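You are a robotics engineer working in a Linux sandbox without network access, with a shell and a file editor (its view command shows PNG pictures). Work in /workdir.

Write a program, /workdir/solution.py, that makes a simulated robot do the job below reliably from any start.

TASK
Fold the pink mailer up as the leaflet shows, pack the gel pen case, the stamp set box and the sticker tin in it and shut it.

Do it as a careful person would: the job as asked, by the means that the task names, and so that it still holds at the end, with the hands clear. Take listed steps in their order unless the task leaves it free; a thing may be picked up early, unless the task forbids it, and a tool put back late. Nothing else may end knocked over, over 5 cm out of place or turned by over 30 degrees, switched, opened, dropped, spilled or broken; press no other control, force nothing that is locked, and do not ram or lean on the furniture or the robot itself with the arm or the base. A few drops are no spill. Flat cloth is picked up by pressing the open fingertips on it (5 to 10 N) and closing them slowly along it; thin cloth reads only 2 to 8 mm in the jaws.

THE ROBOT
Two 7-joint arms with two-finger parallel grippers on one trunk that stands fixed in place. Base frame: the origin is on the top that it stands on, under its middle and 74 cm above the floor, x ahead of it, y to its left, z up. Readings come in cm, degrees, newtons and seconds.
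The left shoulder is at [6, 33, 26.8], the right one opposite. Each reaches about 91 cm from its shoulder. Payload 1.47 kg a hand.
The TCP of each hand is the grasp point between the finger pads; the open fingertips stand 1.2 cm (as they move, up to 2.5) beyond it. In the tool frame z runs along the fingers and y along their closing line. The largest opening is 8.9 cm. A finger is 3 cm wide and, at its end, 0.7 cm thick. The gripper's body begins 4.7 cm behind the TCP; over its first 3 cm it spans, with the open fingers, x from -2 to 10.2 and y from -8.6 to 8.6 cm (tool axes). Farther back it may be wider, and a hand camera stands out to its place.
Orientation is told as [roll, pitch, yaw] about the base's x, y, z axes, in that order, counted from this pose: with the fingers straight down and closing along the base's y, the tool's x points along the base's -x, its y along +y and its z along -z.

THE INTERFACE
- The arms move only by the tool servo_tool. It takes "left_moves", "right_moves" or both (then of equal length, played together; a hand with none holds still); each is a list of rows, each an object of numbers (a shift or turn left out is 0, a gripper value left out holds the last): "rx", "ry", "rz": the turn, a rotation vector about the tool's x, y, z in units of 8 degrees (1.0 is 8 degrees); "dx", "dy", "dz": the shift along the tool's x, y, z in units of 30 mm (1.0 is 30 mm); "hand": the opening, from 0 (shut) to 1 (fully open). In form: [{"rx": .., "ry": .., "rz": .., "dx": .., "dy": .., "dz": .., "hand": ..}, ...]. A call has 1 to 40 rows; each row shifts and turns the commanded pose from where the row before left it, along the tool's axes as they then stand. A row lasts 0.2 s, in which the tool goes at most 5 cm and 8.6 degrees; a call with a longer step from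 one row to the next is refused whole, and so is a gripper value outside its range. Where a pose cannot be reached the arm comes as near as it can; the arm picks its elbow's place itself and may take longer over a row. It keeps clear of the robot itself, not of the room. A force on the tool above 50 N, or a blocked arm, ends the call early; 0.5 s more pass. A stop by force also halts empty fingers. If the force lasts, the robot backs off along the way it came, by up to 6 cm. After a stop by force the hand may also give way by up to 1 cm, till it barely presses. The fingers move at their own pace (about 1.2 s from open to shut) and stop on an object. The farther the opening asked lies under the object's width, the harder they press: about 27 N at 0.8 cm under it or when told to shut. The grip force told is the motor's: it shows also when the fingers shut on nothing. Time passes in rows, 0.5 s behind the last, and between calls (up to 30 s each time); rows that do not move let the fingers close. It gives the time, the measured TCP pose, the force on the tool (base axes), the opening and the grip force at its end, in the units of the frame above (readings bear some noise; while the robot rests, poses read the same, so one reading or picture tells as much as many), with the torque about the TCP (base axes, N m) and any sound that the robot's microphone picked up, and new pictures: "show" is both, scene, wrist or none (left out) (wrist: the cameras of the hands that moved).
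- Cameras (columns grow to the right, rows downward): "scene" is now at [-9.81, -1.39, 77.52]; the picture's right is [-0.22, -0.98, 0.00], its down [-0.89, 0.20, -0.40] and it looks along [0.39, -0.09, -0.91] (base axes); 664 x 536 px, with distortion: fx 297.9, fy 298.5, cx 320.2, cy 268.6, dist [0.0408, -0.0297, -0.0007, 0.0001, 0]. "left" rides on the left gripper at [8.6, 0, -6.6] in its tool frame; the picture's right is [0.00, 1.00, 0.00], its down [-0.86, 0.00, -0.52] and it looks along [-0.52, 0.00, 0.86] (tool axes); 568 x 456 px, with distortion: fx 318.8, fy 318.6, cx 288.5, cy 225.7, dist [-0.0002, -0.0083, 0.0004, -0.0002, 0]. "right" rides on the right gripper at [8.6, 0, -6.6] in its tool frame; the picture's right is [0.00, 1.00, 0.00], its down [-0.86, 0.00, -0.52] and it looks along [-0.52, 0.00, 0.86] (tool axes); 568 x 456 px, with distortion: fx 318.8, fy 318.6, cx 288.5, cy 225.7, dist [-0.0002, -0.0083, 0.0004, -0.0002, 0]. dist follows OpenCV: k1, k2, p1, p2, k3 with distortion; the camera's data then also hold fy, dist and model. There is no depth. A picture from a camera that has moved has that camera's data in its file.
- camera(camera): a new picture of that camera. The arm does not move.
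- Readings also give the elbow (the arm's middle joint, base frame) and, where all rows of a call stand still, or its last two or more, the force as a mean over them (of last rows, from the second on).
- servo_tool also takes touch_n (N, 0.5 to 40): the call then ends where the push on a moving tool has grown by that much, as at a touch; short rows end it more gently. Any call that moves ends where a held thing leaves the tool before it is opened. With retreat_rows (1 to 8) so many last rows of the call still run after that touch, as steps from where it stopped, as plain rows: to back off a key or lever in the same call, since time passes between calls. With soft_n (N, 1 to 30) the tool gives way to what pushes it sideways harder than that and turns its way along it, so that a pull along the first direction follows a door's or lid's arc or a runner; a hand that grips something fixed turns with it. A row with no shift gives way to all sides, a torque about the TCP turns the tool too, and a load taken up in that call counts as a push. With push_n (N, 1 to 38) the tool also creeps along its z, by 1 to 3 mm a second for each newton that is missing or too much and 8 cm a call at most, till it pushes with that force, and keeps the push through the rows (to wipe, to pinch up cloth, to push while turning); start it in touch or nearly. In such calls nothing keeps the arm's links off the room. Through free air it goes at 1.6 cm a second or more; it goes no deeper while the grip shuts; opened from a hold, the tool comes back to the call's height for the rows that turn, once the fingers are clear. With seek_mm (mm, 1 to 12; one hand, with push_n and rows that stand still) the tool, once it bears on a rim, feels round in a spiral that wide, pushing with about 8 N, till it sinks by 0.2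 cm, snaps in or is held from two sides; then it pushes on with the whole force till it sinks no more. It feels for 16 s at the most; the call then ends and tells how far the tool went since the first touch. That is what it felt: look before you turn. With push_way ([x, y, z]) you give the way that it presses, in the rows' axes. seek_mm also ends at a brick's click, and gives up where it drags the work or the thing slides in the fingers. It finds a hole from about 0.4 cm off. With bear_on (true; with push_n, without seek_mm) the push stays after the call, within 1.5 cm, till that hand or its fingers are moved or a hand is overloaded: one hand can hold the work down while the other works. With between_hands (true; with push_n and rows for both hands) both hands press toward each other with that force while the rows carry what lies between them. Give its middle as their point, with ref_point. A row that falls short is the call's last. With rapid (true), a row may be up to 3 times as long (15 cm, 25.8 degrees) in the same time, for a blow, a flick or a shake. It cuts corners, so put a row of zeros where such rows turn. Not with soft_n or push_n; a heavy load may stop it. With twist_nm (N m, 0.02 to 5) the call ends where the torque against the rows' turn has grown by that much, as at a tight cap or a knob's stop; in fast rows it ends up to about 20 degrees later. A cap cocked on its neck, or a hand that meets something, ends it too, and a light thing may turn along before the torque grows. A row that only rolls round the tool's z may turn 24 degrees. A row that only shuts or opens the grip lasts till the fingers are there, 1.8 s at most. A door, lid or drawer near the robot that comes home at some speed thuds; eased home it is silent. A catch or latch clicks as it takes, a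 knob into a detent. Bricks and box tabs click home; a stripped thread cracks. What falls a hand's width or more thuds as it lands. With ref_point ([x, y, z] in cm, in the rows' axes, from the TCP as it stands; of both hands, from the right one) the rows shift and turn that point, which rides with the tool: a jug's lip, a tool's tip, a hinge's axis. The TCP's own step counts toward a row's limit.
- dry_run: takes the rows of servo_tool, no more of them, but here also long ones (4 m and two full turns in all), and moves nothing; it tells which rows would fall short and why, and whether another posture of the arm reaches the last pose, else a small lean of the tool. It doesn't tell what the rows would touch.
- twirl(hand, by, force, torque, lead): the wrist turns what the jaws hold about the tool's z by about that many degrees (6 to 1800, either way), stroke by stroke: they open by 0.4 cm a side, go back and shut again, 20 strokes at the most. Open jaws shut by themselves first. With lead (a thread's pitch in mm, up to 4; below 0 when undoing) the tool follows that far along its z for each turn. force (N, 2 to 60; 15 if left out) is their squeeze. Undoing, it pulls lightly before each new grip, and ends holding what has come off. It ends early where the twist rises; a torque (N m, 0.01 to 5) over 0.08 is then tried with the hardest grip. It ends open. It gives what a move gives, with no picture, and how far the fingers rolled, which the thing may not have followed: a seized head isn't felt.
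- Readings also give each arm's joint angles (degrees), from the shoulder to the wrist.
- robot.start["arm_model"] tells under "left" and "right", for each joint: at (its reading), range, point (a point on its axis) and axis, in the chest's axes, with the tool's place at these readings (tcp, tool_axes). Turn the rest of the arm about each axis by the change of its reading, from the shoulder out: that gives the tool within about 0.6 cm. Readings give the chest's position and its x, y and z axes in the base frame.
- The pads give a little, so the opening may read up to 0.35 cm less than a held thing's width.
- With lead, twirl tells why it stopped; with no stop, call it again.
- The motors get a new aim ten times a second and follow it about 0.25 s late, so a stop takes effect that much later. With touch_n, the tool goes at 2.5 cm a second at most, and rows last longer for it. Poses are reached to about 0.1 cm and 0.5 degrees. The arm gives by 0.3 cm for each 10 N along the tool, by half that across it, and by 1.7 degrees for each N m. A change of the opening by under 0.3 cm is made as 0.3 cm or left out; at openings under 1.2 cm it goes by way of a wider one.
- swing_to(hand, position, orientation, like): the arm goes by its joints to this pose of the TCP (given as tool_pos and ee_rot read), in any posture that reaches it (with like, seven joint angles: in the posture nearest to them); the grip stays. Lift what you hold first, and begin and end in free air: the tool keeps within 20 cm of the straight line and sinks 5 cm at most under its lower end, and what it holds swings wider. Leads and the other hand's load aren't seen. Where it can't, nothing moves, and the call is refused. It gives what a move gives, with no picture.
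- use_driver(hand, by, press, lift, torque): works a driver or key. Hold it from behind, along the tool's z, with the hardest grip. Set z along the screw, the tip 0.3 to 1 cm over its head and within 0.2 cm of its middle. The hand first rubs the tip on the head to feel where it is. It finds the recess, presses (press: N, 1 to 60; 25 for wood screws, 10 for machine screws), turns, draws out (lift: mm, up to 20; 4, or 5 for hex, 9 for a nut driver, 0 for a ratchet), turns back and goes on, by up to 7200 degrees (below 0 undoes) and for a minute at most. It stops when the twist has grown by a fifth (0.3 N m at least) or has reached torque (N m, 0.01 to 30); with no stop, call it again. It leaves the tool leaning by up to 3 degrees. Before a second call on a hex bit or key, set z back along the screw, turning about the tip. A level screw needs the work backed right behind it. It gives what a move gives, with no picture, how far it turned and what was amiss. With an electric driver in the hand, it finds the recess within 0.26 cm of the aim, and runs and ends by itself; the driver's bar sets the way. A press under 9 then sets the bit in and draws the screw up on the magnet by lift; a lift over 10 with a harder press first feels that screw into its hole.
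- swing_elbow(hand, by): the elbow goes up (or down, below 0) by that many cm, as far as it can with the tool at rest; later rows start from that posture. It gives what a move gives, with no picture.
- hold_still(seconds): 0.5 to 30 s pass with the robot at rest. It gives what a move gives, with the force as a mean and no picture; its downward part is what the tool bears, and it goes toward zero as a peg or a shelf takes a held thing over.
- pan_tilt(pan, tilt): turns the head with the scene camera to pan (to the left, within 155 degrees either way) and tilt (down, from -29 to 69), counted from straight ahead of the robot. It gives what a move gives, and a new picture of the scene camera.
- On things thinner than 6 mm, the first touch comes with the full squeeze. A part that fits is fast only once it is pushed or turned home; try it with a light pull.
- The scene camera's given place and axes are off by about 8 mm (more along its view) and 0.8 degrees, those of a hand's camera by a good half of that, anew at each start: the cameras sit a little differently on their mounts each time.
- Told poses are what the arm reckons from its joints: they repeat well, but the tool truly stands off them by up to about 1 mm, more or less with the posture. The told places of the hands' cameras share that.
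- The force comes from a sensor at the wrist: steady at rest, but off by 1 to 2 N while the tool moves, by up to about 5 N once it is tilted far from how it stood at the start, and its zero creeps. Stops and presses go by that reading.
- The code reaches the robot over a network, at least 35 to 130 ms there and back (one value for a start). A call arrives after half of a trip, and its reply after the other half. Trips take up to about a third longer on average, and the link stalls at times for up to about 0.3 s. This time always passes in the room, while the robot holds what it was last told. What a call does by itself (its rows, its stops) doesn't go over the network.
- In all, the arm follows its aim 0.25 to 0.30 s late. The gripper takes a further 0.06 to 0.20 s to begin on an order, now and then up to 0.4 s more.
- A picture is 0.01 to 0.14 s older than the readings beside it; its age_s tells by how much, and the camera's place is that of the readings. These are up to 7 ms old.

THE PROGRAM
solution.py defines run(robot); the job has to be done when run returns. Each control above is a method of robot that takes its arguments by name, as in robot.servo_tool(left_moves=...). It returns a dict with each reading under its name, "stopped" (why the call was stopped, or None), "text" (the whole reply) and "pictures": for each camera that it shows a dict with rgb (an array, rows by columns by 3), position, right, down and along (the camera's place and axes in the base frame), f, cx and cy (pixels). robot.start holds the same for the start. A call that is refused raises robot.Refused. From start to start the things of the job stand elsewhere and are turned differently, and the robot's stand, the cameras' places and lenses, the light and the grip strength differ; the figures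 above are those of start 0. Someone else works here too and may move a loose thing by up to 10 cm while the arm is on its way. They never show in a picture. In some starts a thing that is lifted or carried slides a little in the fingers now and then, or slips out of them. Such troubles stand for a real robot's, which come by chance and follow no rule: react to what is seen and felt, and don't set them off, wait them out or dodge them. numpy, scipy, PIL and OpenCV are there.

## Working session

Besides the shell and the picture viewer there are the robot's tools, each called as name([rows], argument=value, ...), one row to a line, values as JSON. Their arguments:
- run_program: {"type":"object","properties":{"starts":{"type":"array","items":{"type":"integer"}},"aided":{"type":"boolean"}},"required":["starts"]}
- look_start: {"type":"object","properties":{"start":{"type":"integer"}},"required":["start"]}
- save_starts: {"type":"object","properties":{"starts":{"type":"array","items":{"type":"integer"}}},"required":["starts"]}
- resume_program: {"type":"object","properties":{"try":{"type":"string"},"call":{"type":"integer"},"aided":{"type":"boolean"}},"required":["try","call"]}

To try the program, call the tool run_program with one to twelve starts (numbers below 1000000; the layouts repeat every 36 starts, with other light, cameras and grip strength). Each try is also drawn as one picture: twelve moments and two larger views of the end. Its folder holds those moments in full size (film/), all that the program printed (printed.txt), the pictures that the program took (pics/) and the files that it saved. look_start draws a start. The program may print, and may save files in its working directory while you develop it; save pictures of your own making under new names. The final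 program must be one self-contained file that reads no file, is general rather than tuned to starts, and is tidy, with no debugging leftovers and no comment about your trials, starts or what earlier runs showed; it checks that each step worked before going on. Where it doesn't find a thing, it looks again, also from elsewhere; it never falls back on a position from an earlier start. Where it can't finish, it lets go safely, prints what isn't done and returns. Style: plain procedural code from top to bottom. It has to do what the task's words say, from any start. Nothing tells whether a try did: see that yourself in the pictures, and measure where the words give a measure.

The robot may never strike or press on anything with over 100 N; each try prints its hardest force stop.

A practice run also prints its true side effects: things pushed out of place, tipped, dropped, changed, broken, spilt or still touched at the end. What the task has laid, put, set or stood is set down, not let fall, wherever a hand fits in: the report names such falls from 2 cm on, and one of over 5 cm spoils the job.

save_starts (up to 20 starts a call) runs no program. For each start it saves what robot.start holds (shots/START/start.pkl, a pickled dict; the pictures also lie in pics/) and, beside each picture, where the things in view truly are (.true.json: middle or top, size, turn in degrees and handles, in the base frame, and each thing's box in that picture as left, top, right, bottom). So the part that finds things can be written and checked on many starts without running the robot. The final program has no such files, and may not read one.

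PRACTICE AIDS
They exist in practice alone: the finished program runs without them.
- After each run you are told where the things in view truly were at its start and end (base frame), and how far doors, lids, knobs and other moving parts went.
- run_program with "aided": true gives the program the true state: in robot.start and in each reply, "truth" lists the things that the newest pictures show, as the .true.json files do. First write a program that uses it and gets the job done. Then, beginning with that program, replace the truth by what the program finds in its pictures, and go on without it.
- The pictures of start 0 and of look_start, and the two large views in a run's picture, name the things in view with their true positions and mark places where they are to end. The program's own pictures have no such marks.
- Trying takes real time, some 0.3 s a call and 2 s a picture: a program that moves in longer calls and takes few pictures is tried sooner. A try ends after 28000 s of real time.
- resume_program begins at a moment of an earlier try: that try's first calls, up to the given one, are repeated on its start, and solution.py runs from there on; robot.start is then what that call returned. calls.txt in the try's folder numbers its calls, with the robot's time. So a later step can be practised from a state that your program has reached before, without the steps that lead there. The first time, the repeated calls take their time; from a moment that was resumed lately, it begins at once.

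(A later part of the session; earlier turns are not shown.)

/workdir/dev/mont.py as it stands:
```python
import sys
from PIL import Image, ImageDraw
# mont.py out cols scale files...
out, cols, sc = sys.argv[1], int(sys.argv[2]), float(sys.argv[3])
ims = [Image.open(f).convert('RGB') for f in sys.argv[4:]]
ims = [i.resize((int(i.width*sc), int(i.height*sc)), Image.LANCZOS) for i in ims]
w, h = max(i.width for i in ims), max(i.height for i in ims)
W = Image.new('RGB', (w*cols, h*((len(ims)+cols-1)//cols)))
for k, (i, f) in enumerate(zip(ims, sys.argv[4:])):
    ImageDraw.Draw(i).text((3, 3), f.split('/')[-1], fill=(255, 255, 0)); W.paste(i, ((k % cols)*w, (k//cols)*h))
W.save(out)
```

run_program(starts=[1,37,73,109], aided=true)

```text
start 1: the program ran to its end; ended at 21 s after 19 calls; force stops 0; side effects: none; picture: runs/014_start1/film.png
truly, at the start (base frame, cm): pink mailer middle [34.3, -18.9, 0.2], turned 84.0 degrees; gel pen case middle [21.3, 22.8, 1.4], turned 74.0 degrees; pink mailer inside top [33.9, -18.9, 0.3], turned 84.0 degrees; stamp set box middle [29.5, 20.4, 1.5], turned 74.0 degrees; sticker tin middle [37.6, 18.1, 1.4], turned 74.0 degrees; pink mailer front wall middle [43.3, -19.9, 0.2], turned to 0.0 degrees (shut 90.0, open 0.0); order board middle [29.5, 20.4, 0.3], turned 74.0 degrees; pink mailer right front ear middle [44.5, -8.2, 0.2], turned to -0.0 degrees (shut 90.0, open 0.0); pink mailer left front ear middle [41.9, -31.6, 0.2], turned to -0.0 degrees (shut 90.0, open 0.0); pink mailer right inner wall middle [36.6, 1.2, 0.2], turned to 0.0 degrees (shut 90.0, open 0.0); pink mailer right outer wall middle [35.8, -6.0, 0.2], turned to -0.0 degrees (shut 90.0, open 0.0); pink mailer left outer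 wall middle [32.8, -31.8, 0.2], turned to -0.0 degrees (shut 90.0, open 0.0); pink mailer right wall top middle [36.2, -2.4, 0.2], turned to 0.0 degrees (shut 90.0, open 0.0); pink mailer back wall middle [25.2, -17.9, 0.2], turned to -0.0 degrees (shut 90.0, open 0.0); pink mailer left wall top middle [32.4, -35.4, 0.2], turned to 0.0 degrees (shut 90.0, open 0.0); pink mailer right back ear middle [26.7, -6.2, 0.2], turned to 0.0 degrees (shut 90.0, open 0.0)
truly, at the end (base frame, cm): pink mailer middle [35.0, -19.0, 0.2], turned 84.0 degrees; gel pen case middle [21.3, 22.8, 1.4], turned 74.0 degrees; pink mailer inside top [34.6, -19.0, 0.3], turned 84.0 degrees; stamp set box middle [29.5, 20.4, 1.5], turned 74.0 degrees; sticker tin middle [37.6, 18.1, 1.4], turned 74.0 degrees; pink mailer front wall middle [44.0, -20.0, 0.2], turned to 0.2 degrees (shut 90.0, open 0.0); pink mailer left front ear middle [42.7, -31.7, 0.2], turned to 0.0 degrees (shut 90.0, open 0.0); pink mailer left outer wall middle [33.6, -31.9, 0.2], turned to 0.0 degrees (shut 90.0, open 0.0); pink mailer left wall top middle [33.3, -35.6, 0.2], turned to -0.0 degrees (shut 90.0, open 0.0); pink mailer back wall middle [25.9, -18.1, 0.2], turned to 0.0 degrees (shut 90.0, open 0.0); pink mailer right front ear middle [45.2, -8.2, 0.2], turned to 0.1 degrees (shut 90.0, open 0.0); pink mailer left back ear middle [24.8, -29.8, 0.2], turned to 0.0 degrees (shut 90.0, open 0.0); pink mailer right outer wall middle [36.4, -6.2, 0.2], turned to 0.0 degrees (shut 90.0, open 0.0); pink mailer left inner wall middle [32.9, -39.2, 0.2], turned to -0.0 degrees (shut 90.0, open 0.0); pink mailer right wall top middle [36.8, -2.5, 0.2], turned to 0.0 degrees (shut 90.0, open 0.0); pink mailer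 right back ear middle [27.3, -6.3, 0.2], turned to 0.0 degrees (shut 90.0, open 0.0)
truly, parts that move: pink mailer front wall turns from 90 (shut) to 0 (open) degrees: 0 at the start, 0 to 6.1 on the way, 0.2 at the end; pink mailer right front ear turns from 90 (shut) to 0 (open) degrees: -0 at the start, -0 to 0.1 on the way, 0.1 at the end; pink mailer left front ear turns from 90 (shut) to 0 (open) degrees: -0 at the start, -0 to -0 on the way, 0 at the end; pink mailer right inner wall turns from 90 (shut) to 0 (open) degrees: 0 at the start, 0 to 0 on the way, 0 at the end; pink mailer right outer wall turns from 90 (shut) to 0 (open) degrees: -0 at the start, -0 to -0 on the way, 0 at the end; pink mailer left outer wall turns from 90 (shut) to 0 (open) degrees: -0 at the start, -0 to -0 on the way, 0 at the end; pink mailer right wall top turns from 90 (shut) to 0 (open) degrees: 0 at the start, 0 to 0 on the way, 0 at the end; pink mailer back wall turns from 90 (shut) to 0 (open) degrees: -0 at the start, -0 to -0 on the way, 0 at the end

start 37: the program ran to its end; ended at 22 s after 19 calls; force stops 0; side effects: none; picture: runs/014_start37/film.png
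truly, at the start (base frame, cm): pink mailer middle [34.3, -18.9, 0.2], turned 84.0 degrees; gel pen case middle [21.3, 22.8, 1.4], turned 74.0 degrees; pink mailer inside top [33.9, -18.8, 0.3], turned 84.0 degrees; stamp set box middle [29.5, 20.4, 1.5], turned 74.0 degrees; sticker tin middle [37.6, 18.1, 1.4], turned 74.0 degrees; order board middle [29.5, 20.4, 0.3], turned 74.0 degrees; pink mailer right inner wall middle [36.6, 1.2, 0.2], turned to 0.0 degrees (shut 90.0, open 0.0); pink mailer right outer wall middle [35.8, -6.0, 0.2], turned to -0.0 degrees (shut 90.0, open 0.0); pink mailer right front ear middle [44.5, -8.2, 0.2], turned to -0.0 degrees (shut 90.0, open 0.0); pink mailer right wall top middle [36.2, -2.4, 0.2], turned to 0.0 degrees (shut 90.0, open 0.0); pink mailer front wall middle [43.3, -19.9, 0.2], turned to 0.0 degrees (shut 90.0, open 0.0); pink mailer right back ear middle [26.7, -6.2, 0.2], turned to 0.0 degrees (shut 90.0, open 0.0); pink mailer back wall middle [25.2, -17.9, 0.2], turned to -0.0 degrees (shut 90.0, open 0.0); pink mailer right lid wing middle [17.6, -6.0, 0.2], turned to 0.0 degrees (shut 90.0, open 0.0); pink mailer left front ear middle [41.9, -31.6, 0.2], turned to -0.0 degrees (shut 90.0, open 0.0); pink mailer left outer wall middle [32.8, -31.8, 0.2], turned to -0.0 degrees (shut 90.0, open 0.0)
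truly, at the end (base frame, cm): pink mailer middle [34.2, -18.9, 0.2], turned 84.0 degrees; gel pen case middle [21.3, 22.8, 1.4], turned 74.0 degrees; pink mailer inside top [33.8, -18.9, 0.3], turned 84.0 degrees; stamp set box middle [29.5, 20.4, 1.5], turned 74.0 degrees; sticker tin middle [37.6, 18.1, 1.4], turned 74.0 degrees; pink mailer front wall middle [43.2, -19.9, 0.2], turned to 0.1 degrees (shut 90.0, open 0.0); pink mailer left front ear middle [41.8, -31.6, 0.2], turned to 0.1 degrees (shut 90.0, open 0.0); pink mailer left outer wall middle [32.8, -31.8, 0.2], turned to 0.0 degrees (shut 90.0, open 0.0); pink mailer left wall top middle [32.4, -35.4, 0.2], turned to -0.0 degrees (shut 90.0, open 0.0); pink mailer right front ear middle [44.4, -8.2, 0.2], turned to 0.0 degrees (shut 90.0, open 0.0); pink mailer back wall middle [25.1, -17.9, 0.2], turned to 0.0 degrees (shut 90.0, open 0.0); pink mailer right outer wall middle [35.6, -6.0, 0.2], turned to 0.0 degrees (shut 90.0, open 0.0); pink mailer left back ear middle [24.0, -29.7, 0.2], turned to 0.0 degrees (shut 90.0, open 0.0); pink mailer left inner wall middle [32.0, -39.1, 0.2], turned to -0.0 degrees (shut 90.0, open 0.0); pink mailer right wall top middle [36.0, -2.4, 0.2], turned to -0.0 degrees (shut 90.0, open 0.0); pink mailer right back ear middle [26.6, -6.2, 0.2], turned to 0.0 degrees (shut 90.0, open 0.0)
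truly, parts that move: pink mailer right inner wall turns from 90 (shut) to 0 (open) degrees: 0 at the start, 0 to 0 on the way, 0 at the end; pink mailer right outer wall turns from 90 (shut) to 0 (open) degrees: -0 at the start, -0 to -0 on the way, 0 at the end; pink mailer right front ear turns from 90 (shut) to 0 (open) degrees: -0 at the start, -0 to -0 on the way, 0 at the end; pink mailer right wall top turns from 90 (shut) to 0 (open) degrees: 0 at the start, 0 to 0 on the way, -0 at the end; pink mailer front wall turns from 90 (shut) to 0 (open) degrees: 0 at the start, 0 to 6.8 on the way, 0.1 at the end; pink mailer right back ear turns from 90 (shut) to 0 (open) degrees: 0 at the start, 0 to 0 on the way, 0 at the end; pink mailer back wall turns from 90 (shut) to 0 (open) degrees: -0 at the start, -0 to -0 on the way, 0 at the end; pink mailer right lid wing turns from 90 (shut) to 0 (open) degrees: 0 at the start, 0 to 0 on the way, 0 at the end

start 73: the program ran to its end; ended at 24 s after 16 calls; force stops 0; side effects: none; picture: runs/014_start73/film.png
truly, at the start (base frame, cm): pink mailer middle [34.3, -18.9, 0.2], turned 84.0 degrees; gel pen case middle [21.3, 22.8, 1.4], turned 74.0 degrees; pink mailer inside top [33.9, -18.9, 0.3], turned 84.0 degrees; stamp set box middle [29.5, 20.4, 1.5], turned 74.0 degrees; sticker tin middle [37.6, 18.1, 1.4], turned 74.0 degrees; pink mailer right front ear middle [44.5, -8.2, 0.2], turned to -0.0 degrees (shut 90.0, open 0.0); pink mailer front wall middle [43.3, -19.9, 0.2], turned to 0.0 degrees (shut 90.0, open 0.0); pink mailer right outer wall middle [35.8, -6.0, 0.2], turned to -0.0 degrees (shut 90.0, open 0.0); pink mailer right wall top middle [36.2, -2.4,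 0.2], turned to 0.0 degrees (shut 90.0, open 0.0); pink mailer right inner wall middle [36.6, 1.2, 0.2], turned to 0.0 degrees (shut 90.0, open 0.0); pink mailer left front ear middle [41.9, -31.6, 0.2], turned to -0.0 degrees (shut 90.0, open 0.0); pink mailer right back ear middle [26.7, -6.2, 0.2], turned to 0.0 degrees (shut 90.0, open 0.0); pink mailer back wall middle [25.2, -17.9, 0.2], turned to -0.0 degrees (shut 90.0, open 0.0); pink mailer left outer wall middle [32.8, -31.8, 0.2], turned to -0.0 degrees (shut 90.0, open 0.0); pink mailer left wall top middle [32.4, -35.4, 0.2], turned to 0.0 degrees (shut 90.0, open 0.0); order board middle [29.5, 20.4, 0.3], turned 74.0 degrees
truly, at the end (base frame, cm): pink mailer middle [34.3, -18.9, 0.2], turned 84.0 degrees; gel pen case middle [21.3, 22.8, 1.4], turned 74.0 degrees; pink mailer inside top [33.9, -18.9, 0.3], turned 84.0 degrees; stamp set box middle [29.5, 20.4, 1.5], turned 74.0 degrees; sticker tin middle [37.6, 18.1, 1.4], turned 74.0 degrees; pink mailer right outer wall middle [35.8, -6.0, 0.2], turned to -0.0 degrees (shut 90.0, open 0.0); pink mailer right front ear middle [44.5, -8.2, 0.2], turned to -0.0 degrees (shut 90.0, open 0.0); pink mailer right wall top middle [36.2, -2.4, 0.2], turned to 0.0 degrees (shut 90.0, open 0.0); pink mailer right inner wall middle [36.6, 1.2, 0.2], turned to 0.0 degrees (shut 90.0, open 0.0); pink mailer right back ear middle [26.7, -6.2, 0.2], turned to 0.0 degrees (shut 90.0, open 0.0); pink mailer front wall middle [43.3, -19.9, 0.2], turned to 0.0 degrees (shut 90.0, open 0.0); order board middle [29.5, 20.4, 0.3], turned 74.0 degrees; pink mailer back wall middle [25.2, -17.9, 0.2], turned to -0.0 degrees (shut 90.0, open 0.0); pink mailer right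 lid wing middle [17.6, -6.0, 0.2], turned to 0.0 degrees (shut 90.0, open 0.0); pink mailer left front ear middle [41.9, -31.6, 0.2], turned to -0.0 degrees (shut 90.0, open 0.0); pink mailer lid middle [16.4, -16.9, 0.2], turned to -0.0 degrees (shut 90.0, open 0.0)
truly, parts that move: pink mailer right front ear turns from 90 (shut) to 0 (open) degrees: -0 at the start, -0 to -0 on the way, -0 at the end; pink mailer front wall turns from 90 (shut) to 0 (open) degrees: 0 at the start, 0 to 0 on the way, 0 at the end; pink mailer right outer wall turns from 90 (shut) to 0 (open) degrees: -0 at the start, -0 to -0 on the way, -0 at the end; pink mailer right wall top turns from 90 (shut) to 0 (open) degrees: 0 at the start, 0 to 0 on the way, 0 at the end; pink mailer right inner wall turns from 90 (shut) to 0 (open) degrees: 0 at the start, 0 to 0 on the way, 0 at the end; pink mailer left front ear turns from 90 (shut) to 0 (open) degrees: -0 at the start, -0 to -0 on the way, -0 at the end; pink mailer right back ear turns from 90 (shut) to 0 (open) degrees: 0 at the start, 0 to 0 on the way, 0 at the end; pink mailer back wall turns from 90 (shut) to 0 (open) degrees: -0 at the start, -0 to -0 on the way, -0 at the end

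start 109: the program ran to its end; ended at 20 s after 19 calls; force stops 0; side effects: none; picture: runs/014_start109/film.png
truly, at the start (base frame, cm): pink mailer middle [34.3, -18.9, 0.2], turned 84.0 degrees; gel pen case middle [21.3, 22.8, 1.4], turned 74.0 degrees; pink mailer inside top [33.9, -18.8, 0.3], turned 84.0 degrees; stamp set box middle [29.5, 20.4, 1.5], turned 74.0 degrees; sticker tin middle [37.6, 18.1, 1.4], turned 74.0 degrees; order board middle [29.5, 20.4, 0.3], turned 74.0 degrees; pink mailer front wall middle [43.3, -19.9, 0.2], turned to 0.0 degrees (shut 90.0, open 0.0); pink mailer back wall middle [25.2, -17.9, 0.2], turned to -0.0 degrees (shut 90.0, open 0.0); pink mailer right outer wall middle [35.8, -6.0, 0.2], turned to -0.0 degrees (shut 90.0, open 0.0); pink mailer right front ear middle [44.5, -8.2, 0.2], turned to -0.0 degrees (shut 90.0, open 0.0); pink mailer right inner wall middle [36.6, 1.2, 0.2], turned to 0.0 degrees (shut 90.0, open 0.0); pink mailer right back ear middle [26.7, -6.2, 0.2], turned to 0.0 degrees (shut 90.0, open 0.0); pink mailer left outer wall middle [32.8, -31.8, 0.2], turned to -0.0 degrees (shut 90.0, open 0.0); pink mailer right wall top middle [36.2, -2.4, 0.2], turned to 0.0 degrees (shut 90.0, open 0.0); pink mailer left front ear middle [41.9, -31.6, 0.2], turned to -0.0 degrees (shut 90.0, open 0.0); pink mailer left back ear middle [24.1, -29.6, 0.2], turned to 0.0 degrees (shut 90.0, open 0.0)
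truly, at the end (base frame, cm): pink mailer middle [35.0, -19.0, 0.2], turned 84.0 degrees; gel pen case middle [21.3, 22.8, 1.4], turned 74.0 degrees; pink mailer inside top [34.6, -19.0, 0.3], turned 84.0 degrees; stamp set box middle [29.5, 20.4, 1.5], turned 74.0 degrees; sticker tin middle [37.6, 18.1, 1.4], turned 74.0 degrees; pink mailer front wall middle [44.0, -20.0, 0.2], turned to 1.1 degrees (shut 90.0, open 0.0); pink mailer left front ear middle [42.7, -31.7, 0.2], turned to 0.0 degrees (shut 90.0, open 0.0); pink mailer left outer wall middle [33.6, -31.9, 0.2], turned to 0.0 degrees (shut 90.0, open 0.0); pink mailer left wall top middle [33.2, -35.6, 0.2], turned to 0.0 degrees (shut 90.0, open 0.0); pink mailer right front ear middle [45.2, -8.3, 0.2], turned to 0.0 degrees (shut 90.0, open 0.0); pink mailer back wall middle [26.0, -18.0, 0.2], turned to -0.0 degrees (shut 90.0, open 0.0); pink mailer left back ear middle [24.8, -29.8, 0.2], turned to 0.0 degrees (shut 90.0, open 0.0); pink mailer right outer wall middle [36.4, -6.2, 0.2], turned to 0.0 degrees (shut 90.0, open 0.0); pink mailer left inner wall middle [32.8, -39.2, 0.2], turned to 0.0 degrees (shut 90.0, open 0.0); pink mailer right wall top middle [36.8, -2.5, 0.2], turned to 0.0 degrees (shut 90.0, open 0.0); pink mailer right back ear middle [27.4, -6.3, 0.2], turned to 0.0 degrees (shut 90.0, open 0.0)
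truly, parts that move: pink mailer front wall turns from 90 (shut) to 0 (open) degrees: 0 at the start, 0 to 1.9 on the way, 1.1 at the end; pink mailer back wall turns from 90 (shut) to 0 (open) degrees: -0 at the start, -0 to -0 on the way, -0 at the end; pink mailer right outer wall turns from 90 (shut) to 0 (open) degrees: -0 at the start, -0 to 0.1 on the way, 0 at the end; pink mailer right front ear turns from 90 (shut) to 0 (open) degrees: -0 at the start, -0 to -0 on the way, 0 at the end; pink mailer right inner wall turns from 90 (shut) to 0 (open) degrees: 0 at the start, 0 to 0 on the way, 0 at the end; pink mailer right back ear turns from 90 (shut) to 0 (open) degrees: 0 at the start, 0 to 0 on the way, 0 at the end; pink mailer left outer wall turns from 90 (shut) to 0 (open) degrees: -0 at the start, -0 to -0 on the way, 0 at the end; pink mailer right wall top turns from 90 (shut) to 0 (open) degrees: 0 at the start, 0 to 0 on the way, 0 at the end
```

```bash
cd /workdir; for d in $(ls -d runs/* | tail -4); do cat $d/log.txt | cut -c1-200; done; d=$(ls -d runs/*start73 | tail -1); python3 dev/mont.py v/a.png 3 1.15 $(ls $d/pics/*left.png | tail -7 | sed 4d)
```

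```text
start 1
q [ 15.   0.  -0. 143.   2.  40. -72.]
right swing [ 42.82 -23.31   8.04] at [42.84, -23.37, 8.03] [-4.0, 0.1, -96.1] None [22.9, 0.5, -8.9, 143.0, 2.4, 40.3, -71.7]
down A 4.31 0.59 B 13.50 -0.02 w 8.51 g 1.5 F 0.0 -0.1 3.1 Tv -0.13 front 0.0 ([34.3, -18.9, 0.2], 84.0, 0)
slid A 3.37 0.63 B 12.61 0.03 w 8.55 g 1.9 F 1.8 -0.2 2.5 Tv -0.10 front -0.0 ([34.2, -18.9, 0.2], 84.0, 0)
pressed A 3.15 0.20 B 12.66 0.05 w 8.81 g 7.9 F -3.2 -2.0 15.3 Tv 0.28 front 0.0 ([34.2, -18.9, 0.2], 84.0, 0)
squeezed A 3.47 0.24 B 12.60 0.03 w 8.44 g 12.7 F -1.6 -2.4 18.4 Tv 0.75 front 0.1 ([34.2, -18.9, 0.2], 84.0, 0)
4 A 3.34 0.16 B 12.62 0.34 w 8.58 g 12.9 F -4.2 -2.3 17.2 Tv 0.80 front 2.6 ([34.2, -18.9, 0.2], 84.0, 0)
8 A 3.28 0.14 B 12.61 0.85 w 8.66 g 13.7 F -2.3 -2.6 15.6 Tv 0.76 front 6.1 ([34.2, -18.9, 0.2], 84.0, 0)
  ! stopped in row 2 (right hand): the held thing left the tool; the commanded pose is now the measured one
16 A 3.33 -0.43 B 12.05 1.25 w 8.18 g 0.2 F 0.3 -0.1 2.5 Tv 0.05 front 0.2 ([34.7, -19.0, 0.2], 84.0, 0)
24 A 3.50 -0.46 B 11.99 2.17 w 8.18 g 0.9 F 0.2 0.2 2.5 Tv 0.07 front 0.2 ([34.8, -19.0, 0.2], 84.0, 0)
32 A 3.46 -0.45 B 11.49 2.97 w 8.03 g 1.6 F -1.1 0.7 3.1 Tv 0.13 front 0.2 ([35.0, -19.1, 0.2], 84.0, 0)
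40 A 3.54 -0.34 B 10.99 3.77 w 7.81 g 0.3 F -0.5 -0.1 1.8 Tv 0.00 front 0.2 ([35.0, -19.1, 0.2], 84.0, 0)
50 A 3.63 -0.23 B 10.17 4.62 w 7.44 g 0.2 F 0.4 -0.9 2.6 Tv 0.05 front 0.2 ([35.1, -19.1, 0.2], 84.0, 0)
60 A 3.57 -0.18 B 9.28 5.31 w 7.22 g 0.0 F 0.4 -1.1 2.7 Tv 0.06 front 0.2 ([35.0, -19.0, 0.2], 84.0, 0)
released A 4.10 2.59 B 10.94 9.30 w 8.88 g 0.1 F -0.1 0.4 0.2 Tv 0.01 front 0.2 ([35.0, -19.0, 0.2], 84.0, 0)
   T  ([35.0, -19.0, 0.2], 84.0, 0) Lbe=0 Lfe=0 Linner=-0 Louter=0 Ltop=-0 Rbe=0 Rfe=0 Router=0 Rtop=0 back=0 front=0
start 109
q [ 15.   0.  -0. 143.   2.  40. -72.]
right swing [ 42.82 -23.31   8.04] at [42.85, -23.3, 7.97] [-4.3, 0.0, -96.2] None [19.0, 0.7, -4.8, 142.7, 2.3, 40.6, -71.5]
down A 4.29 0.64 B 13.49 -0.00 w 8.52 g 0.8 F -0.4 -0.4 2.5 Tv -0.13 front 0.0 ([34.3, -18.9, 0.2], 84.0, 0)
slid A 3.46 0.64 B 12.74 0.04 w 8.6 g 1.8 F 2.1 -0.2 3.0 Tv -0.14 front -0.0 ([34.3, -18.9, 0.2], 84.0, 0)
pressed A 3.32 0.27 B 12.83 0.01 w 8.81 g 6.4 F -1.5 -1.9 11.4 Tv 0.17 front 0.0 ([34.3, -18.9, 0.2], 84.0, 0)
squeezed A 3.55 0.26 B 12.73 0.00 w 8.48 g 9.8 F -1.4 -2.7 13.6 Tv 0.13 front 0.0 ([34.3, -18.9, 0.2], 84.0, 0)
4 A 3.43 0.24 B 12.73 0.32 w 8.6 g 8.5 F -1.8 -2.4 12.4 Tv 0.70 front 1.9 ([34.3, -18.9, 0.2], 84.0, 0)
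  ! stopped in row 1 (right hand): the held thing left the tool; the commanded pose is now the measured one
8 A 3.15 0.07 B 12.35 0.62 w 8.52 g 1.8 F -0.3 -0.5 3.3 Tv 0.18 front 1.1 ([34.4, -18.9, 0.2], 84.0, 0)
16 A 3.27 -0.19 B 12.43 1.42 w 8.6 g 3.1 F -1.9 -0.7 4.7 Tv 0.26 front 1.1 ([34.7, -19.0, 0.2], 84.0, 0)
24 A 3.60 -0.38 B 12.13 2.13 w 8.19 g 0.1 F 1.6 -0.4 1.9 Tv 0.22 front 1.1 ([34.9, -19.0, 0.2], 84.0, 0)
32 A 3.41 -0.34 B 11.71 3.02 w 8.25 g 1.5 F -0.4 -0.1 2.8 Tv 0.20 front 1.1 ([34.9, -19.0, 0.2], 84.0, 0)
40 A 3.62 -0.28 B 11.20 3.82 w 7.92 g 0.5 F 0.3 -2.1 2.4 Tv 0.25 front 1.1 ([34.9, -19.1, 0.2], 84.0, 0)
50 A 3.39 -0.21 B 10.21 4.67 w 7.68 g 0.6 F -0.4 -1.4 3.7 Tv 0.38 front 1.1 ([34.8, -19.1, 0.2], 84.0, 0)
60 A 3.67 -0.09 B 9.42 5.39 w 7.24 g 0.1 F 2.4 -2.9 2.0 Tv 0.24 front 1.1 ([35.0, -19.0, 0.2], 84.0, 0)
released A 4.17 2.72 B 11.08 9.30 w 8.84 g 0.1 F 1.6 -1.9 0.0 Tv 0.20 front 1.1 ([35.0, -19.0, 0.2], 84.0, 0)
   T  ([35.0, -19.0, 0.2], 84.0, 0) Lbe=0 Lfe=0 Linner=0 Louter=0 Ltop=0 Rbe=0 Rfe=0 Router=0 Rtop=0 back=-0 front=1
start 37
q [ 15.   0.  -0. 143.   2.  40. -72.]
right swing [ 42.82 -23.31   8.04] at [42.76, -23.36, 8.01] [-4.1, 0.1, -95.8] None [20.8, 0.5, -6.8, 143.0, 2.5, 40.4, -72.1]
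down A 4.33 0.57 B 13.52 -0.06 w 8.51 g 0.7 F -0.2 -0.7 3.0 Tv -0.15 front 0.0 ([34.3, -18.9, 0.2], 84.0, 0)
slid A 3.40 0.65 B 12.64 0.04 w 8.56 g 2.1 F 1.7 -0.8 2.3 Tv -0.09 front -0.0 ([34.2, -18.9, 0.2], 84.0, 0)
pressed A 3.15 0.16 B 12.66 0.03 w 8.81 g 11.6 F -4.1 -3.0 19.0 Tv 0.59 front 0.1 ([34.2, -18.9, 0.2], 84.0, 0)
squeezed A 3.71 0.28 B 12.62 0.04 w 8.21 g 14.8 F -0.9 -3.9 21.1 Tv 0.94 front 0.2 ([34.2, -18.9, 0.2], 84.0, 0)
4 A 3.55 0.17 B 12.60 0.42 w 8.35 g 16.5 F -2.3 -2.3 21.3 Tv 1.00 front 3.5 ([34.2, -18.8, 0.2], 84.0, 0)
8 A 3.55 0.17 B 12.57 0.84 w 8.35 g 16.6 F -1.3 -2.6 19.8 Tv 0.98 front 6.8 ([34.2, -18.8, 0.2], 84.0, 0)
  ! stopped in row 2 (right hand): the held thing left the tool; the commanded pose is now the measured one
16 A 3.52 -0.76 B 11.81 0.89 w 7.75 g 0.3 F 0.4 0.3 2.3 Tv 0.05 front 0.1 ([34.3, -18.9, 0.2], 84.0, 0)
24 A 3.84 -0.63 B 11.87 1.96 w 7.73 g 0.1 F 0.6 1.2 1.8 Tv -0.02 front 0.1 ([34.3, -18.9, 0.2], 84.0, 0)
32 A 3.62 -0.65 B 11.38 2.71 w 7.75 g 1.4 F -0.7 1.7 1.4 Tv 0.03 front 0.1 ([34.3, -19.0, 0.2], 84.0, 0)
40 A 3.78 -0.47 B 11.00 3.57 w 7.57 g 0.6 F -0.6 -0.3 2.7 Tv 0.01 front 0.1 ([34.4, -19.0, 0.2], 84.0, 0)
50 A 3.86 -0.32 B 10.18 4.41 w 7.2 g 0.0 F 0.7 1.3 1.4 Tv -0.03 front 0.1 ([34.3, -19.0, 0.2], 84.0, 0)
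60 A 3.72 -0.23 B 9.19 5.15 w 6.97 g 0.0 F -0.1 0.9 2.4 Tv -0.06 front 0.1 ([34.2, -18.9, 0.2], 84.0, 0)
released A 4.06 2.50 B 10.88 9.22 w 8.88 g 0.1 F -0.6 1.8 -0.7 Tv -0.14 front 0.1 ([34.2, -18.9, 0.2], 84.0, 0)
   T  ([34.2, -18.9, 0.2], 84.0, 0) Lbe=0 Lfe=0 Linner=-0 Louter=0 Ltop=-0 Rbe=0 Rfe=0 Router=0 Rtop=-0 back=0 front=0
start 73
q [ 38.  -8.   0. 120.   0.  68.  38.]
right swing [40.   -6.   26.43] at [39.98, -6.04, 26.43] [0.2, 0.0, -179.8] None [40.4, -7.9, -1.7, 119.5, -0.5, 68.5, 38.6]
```

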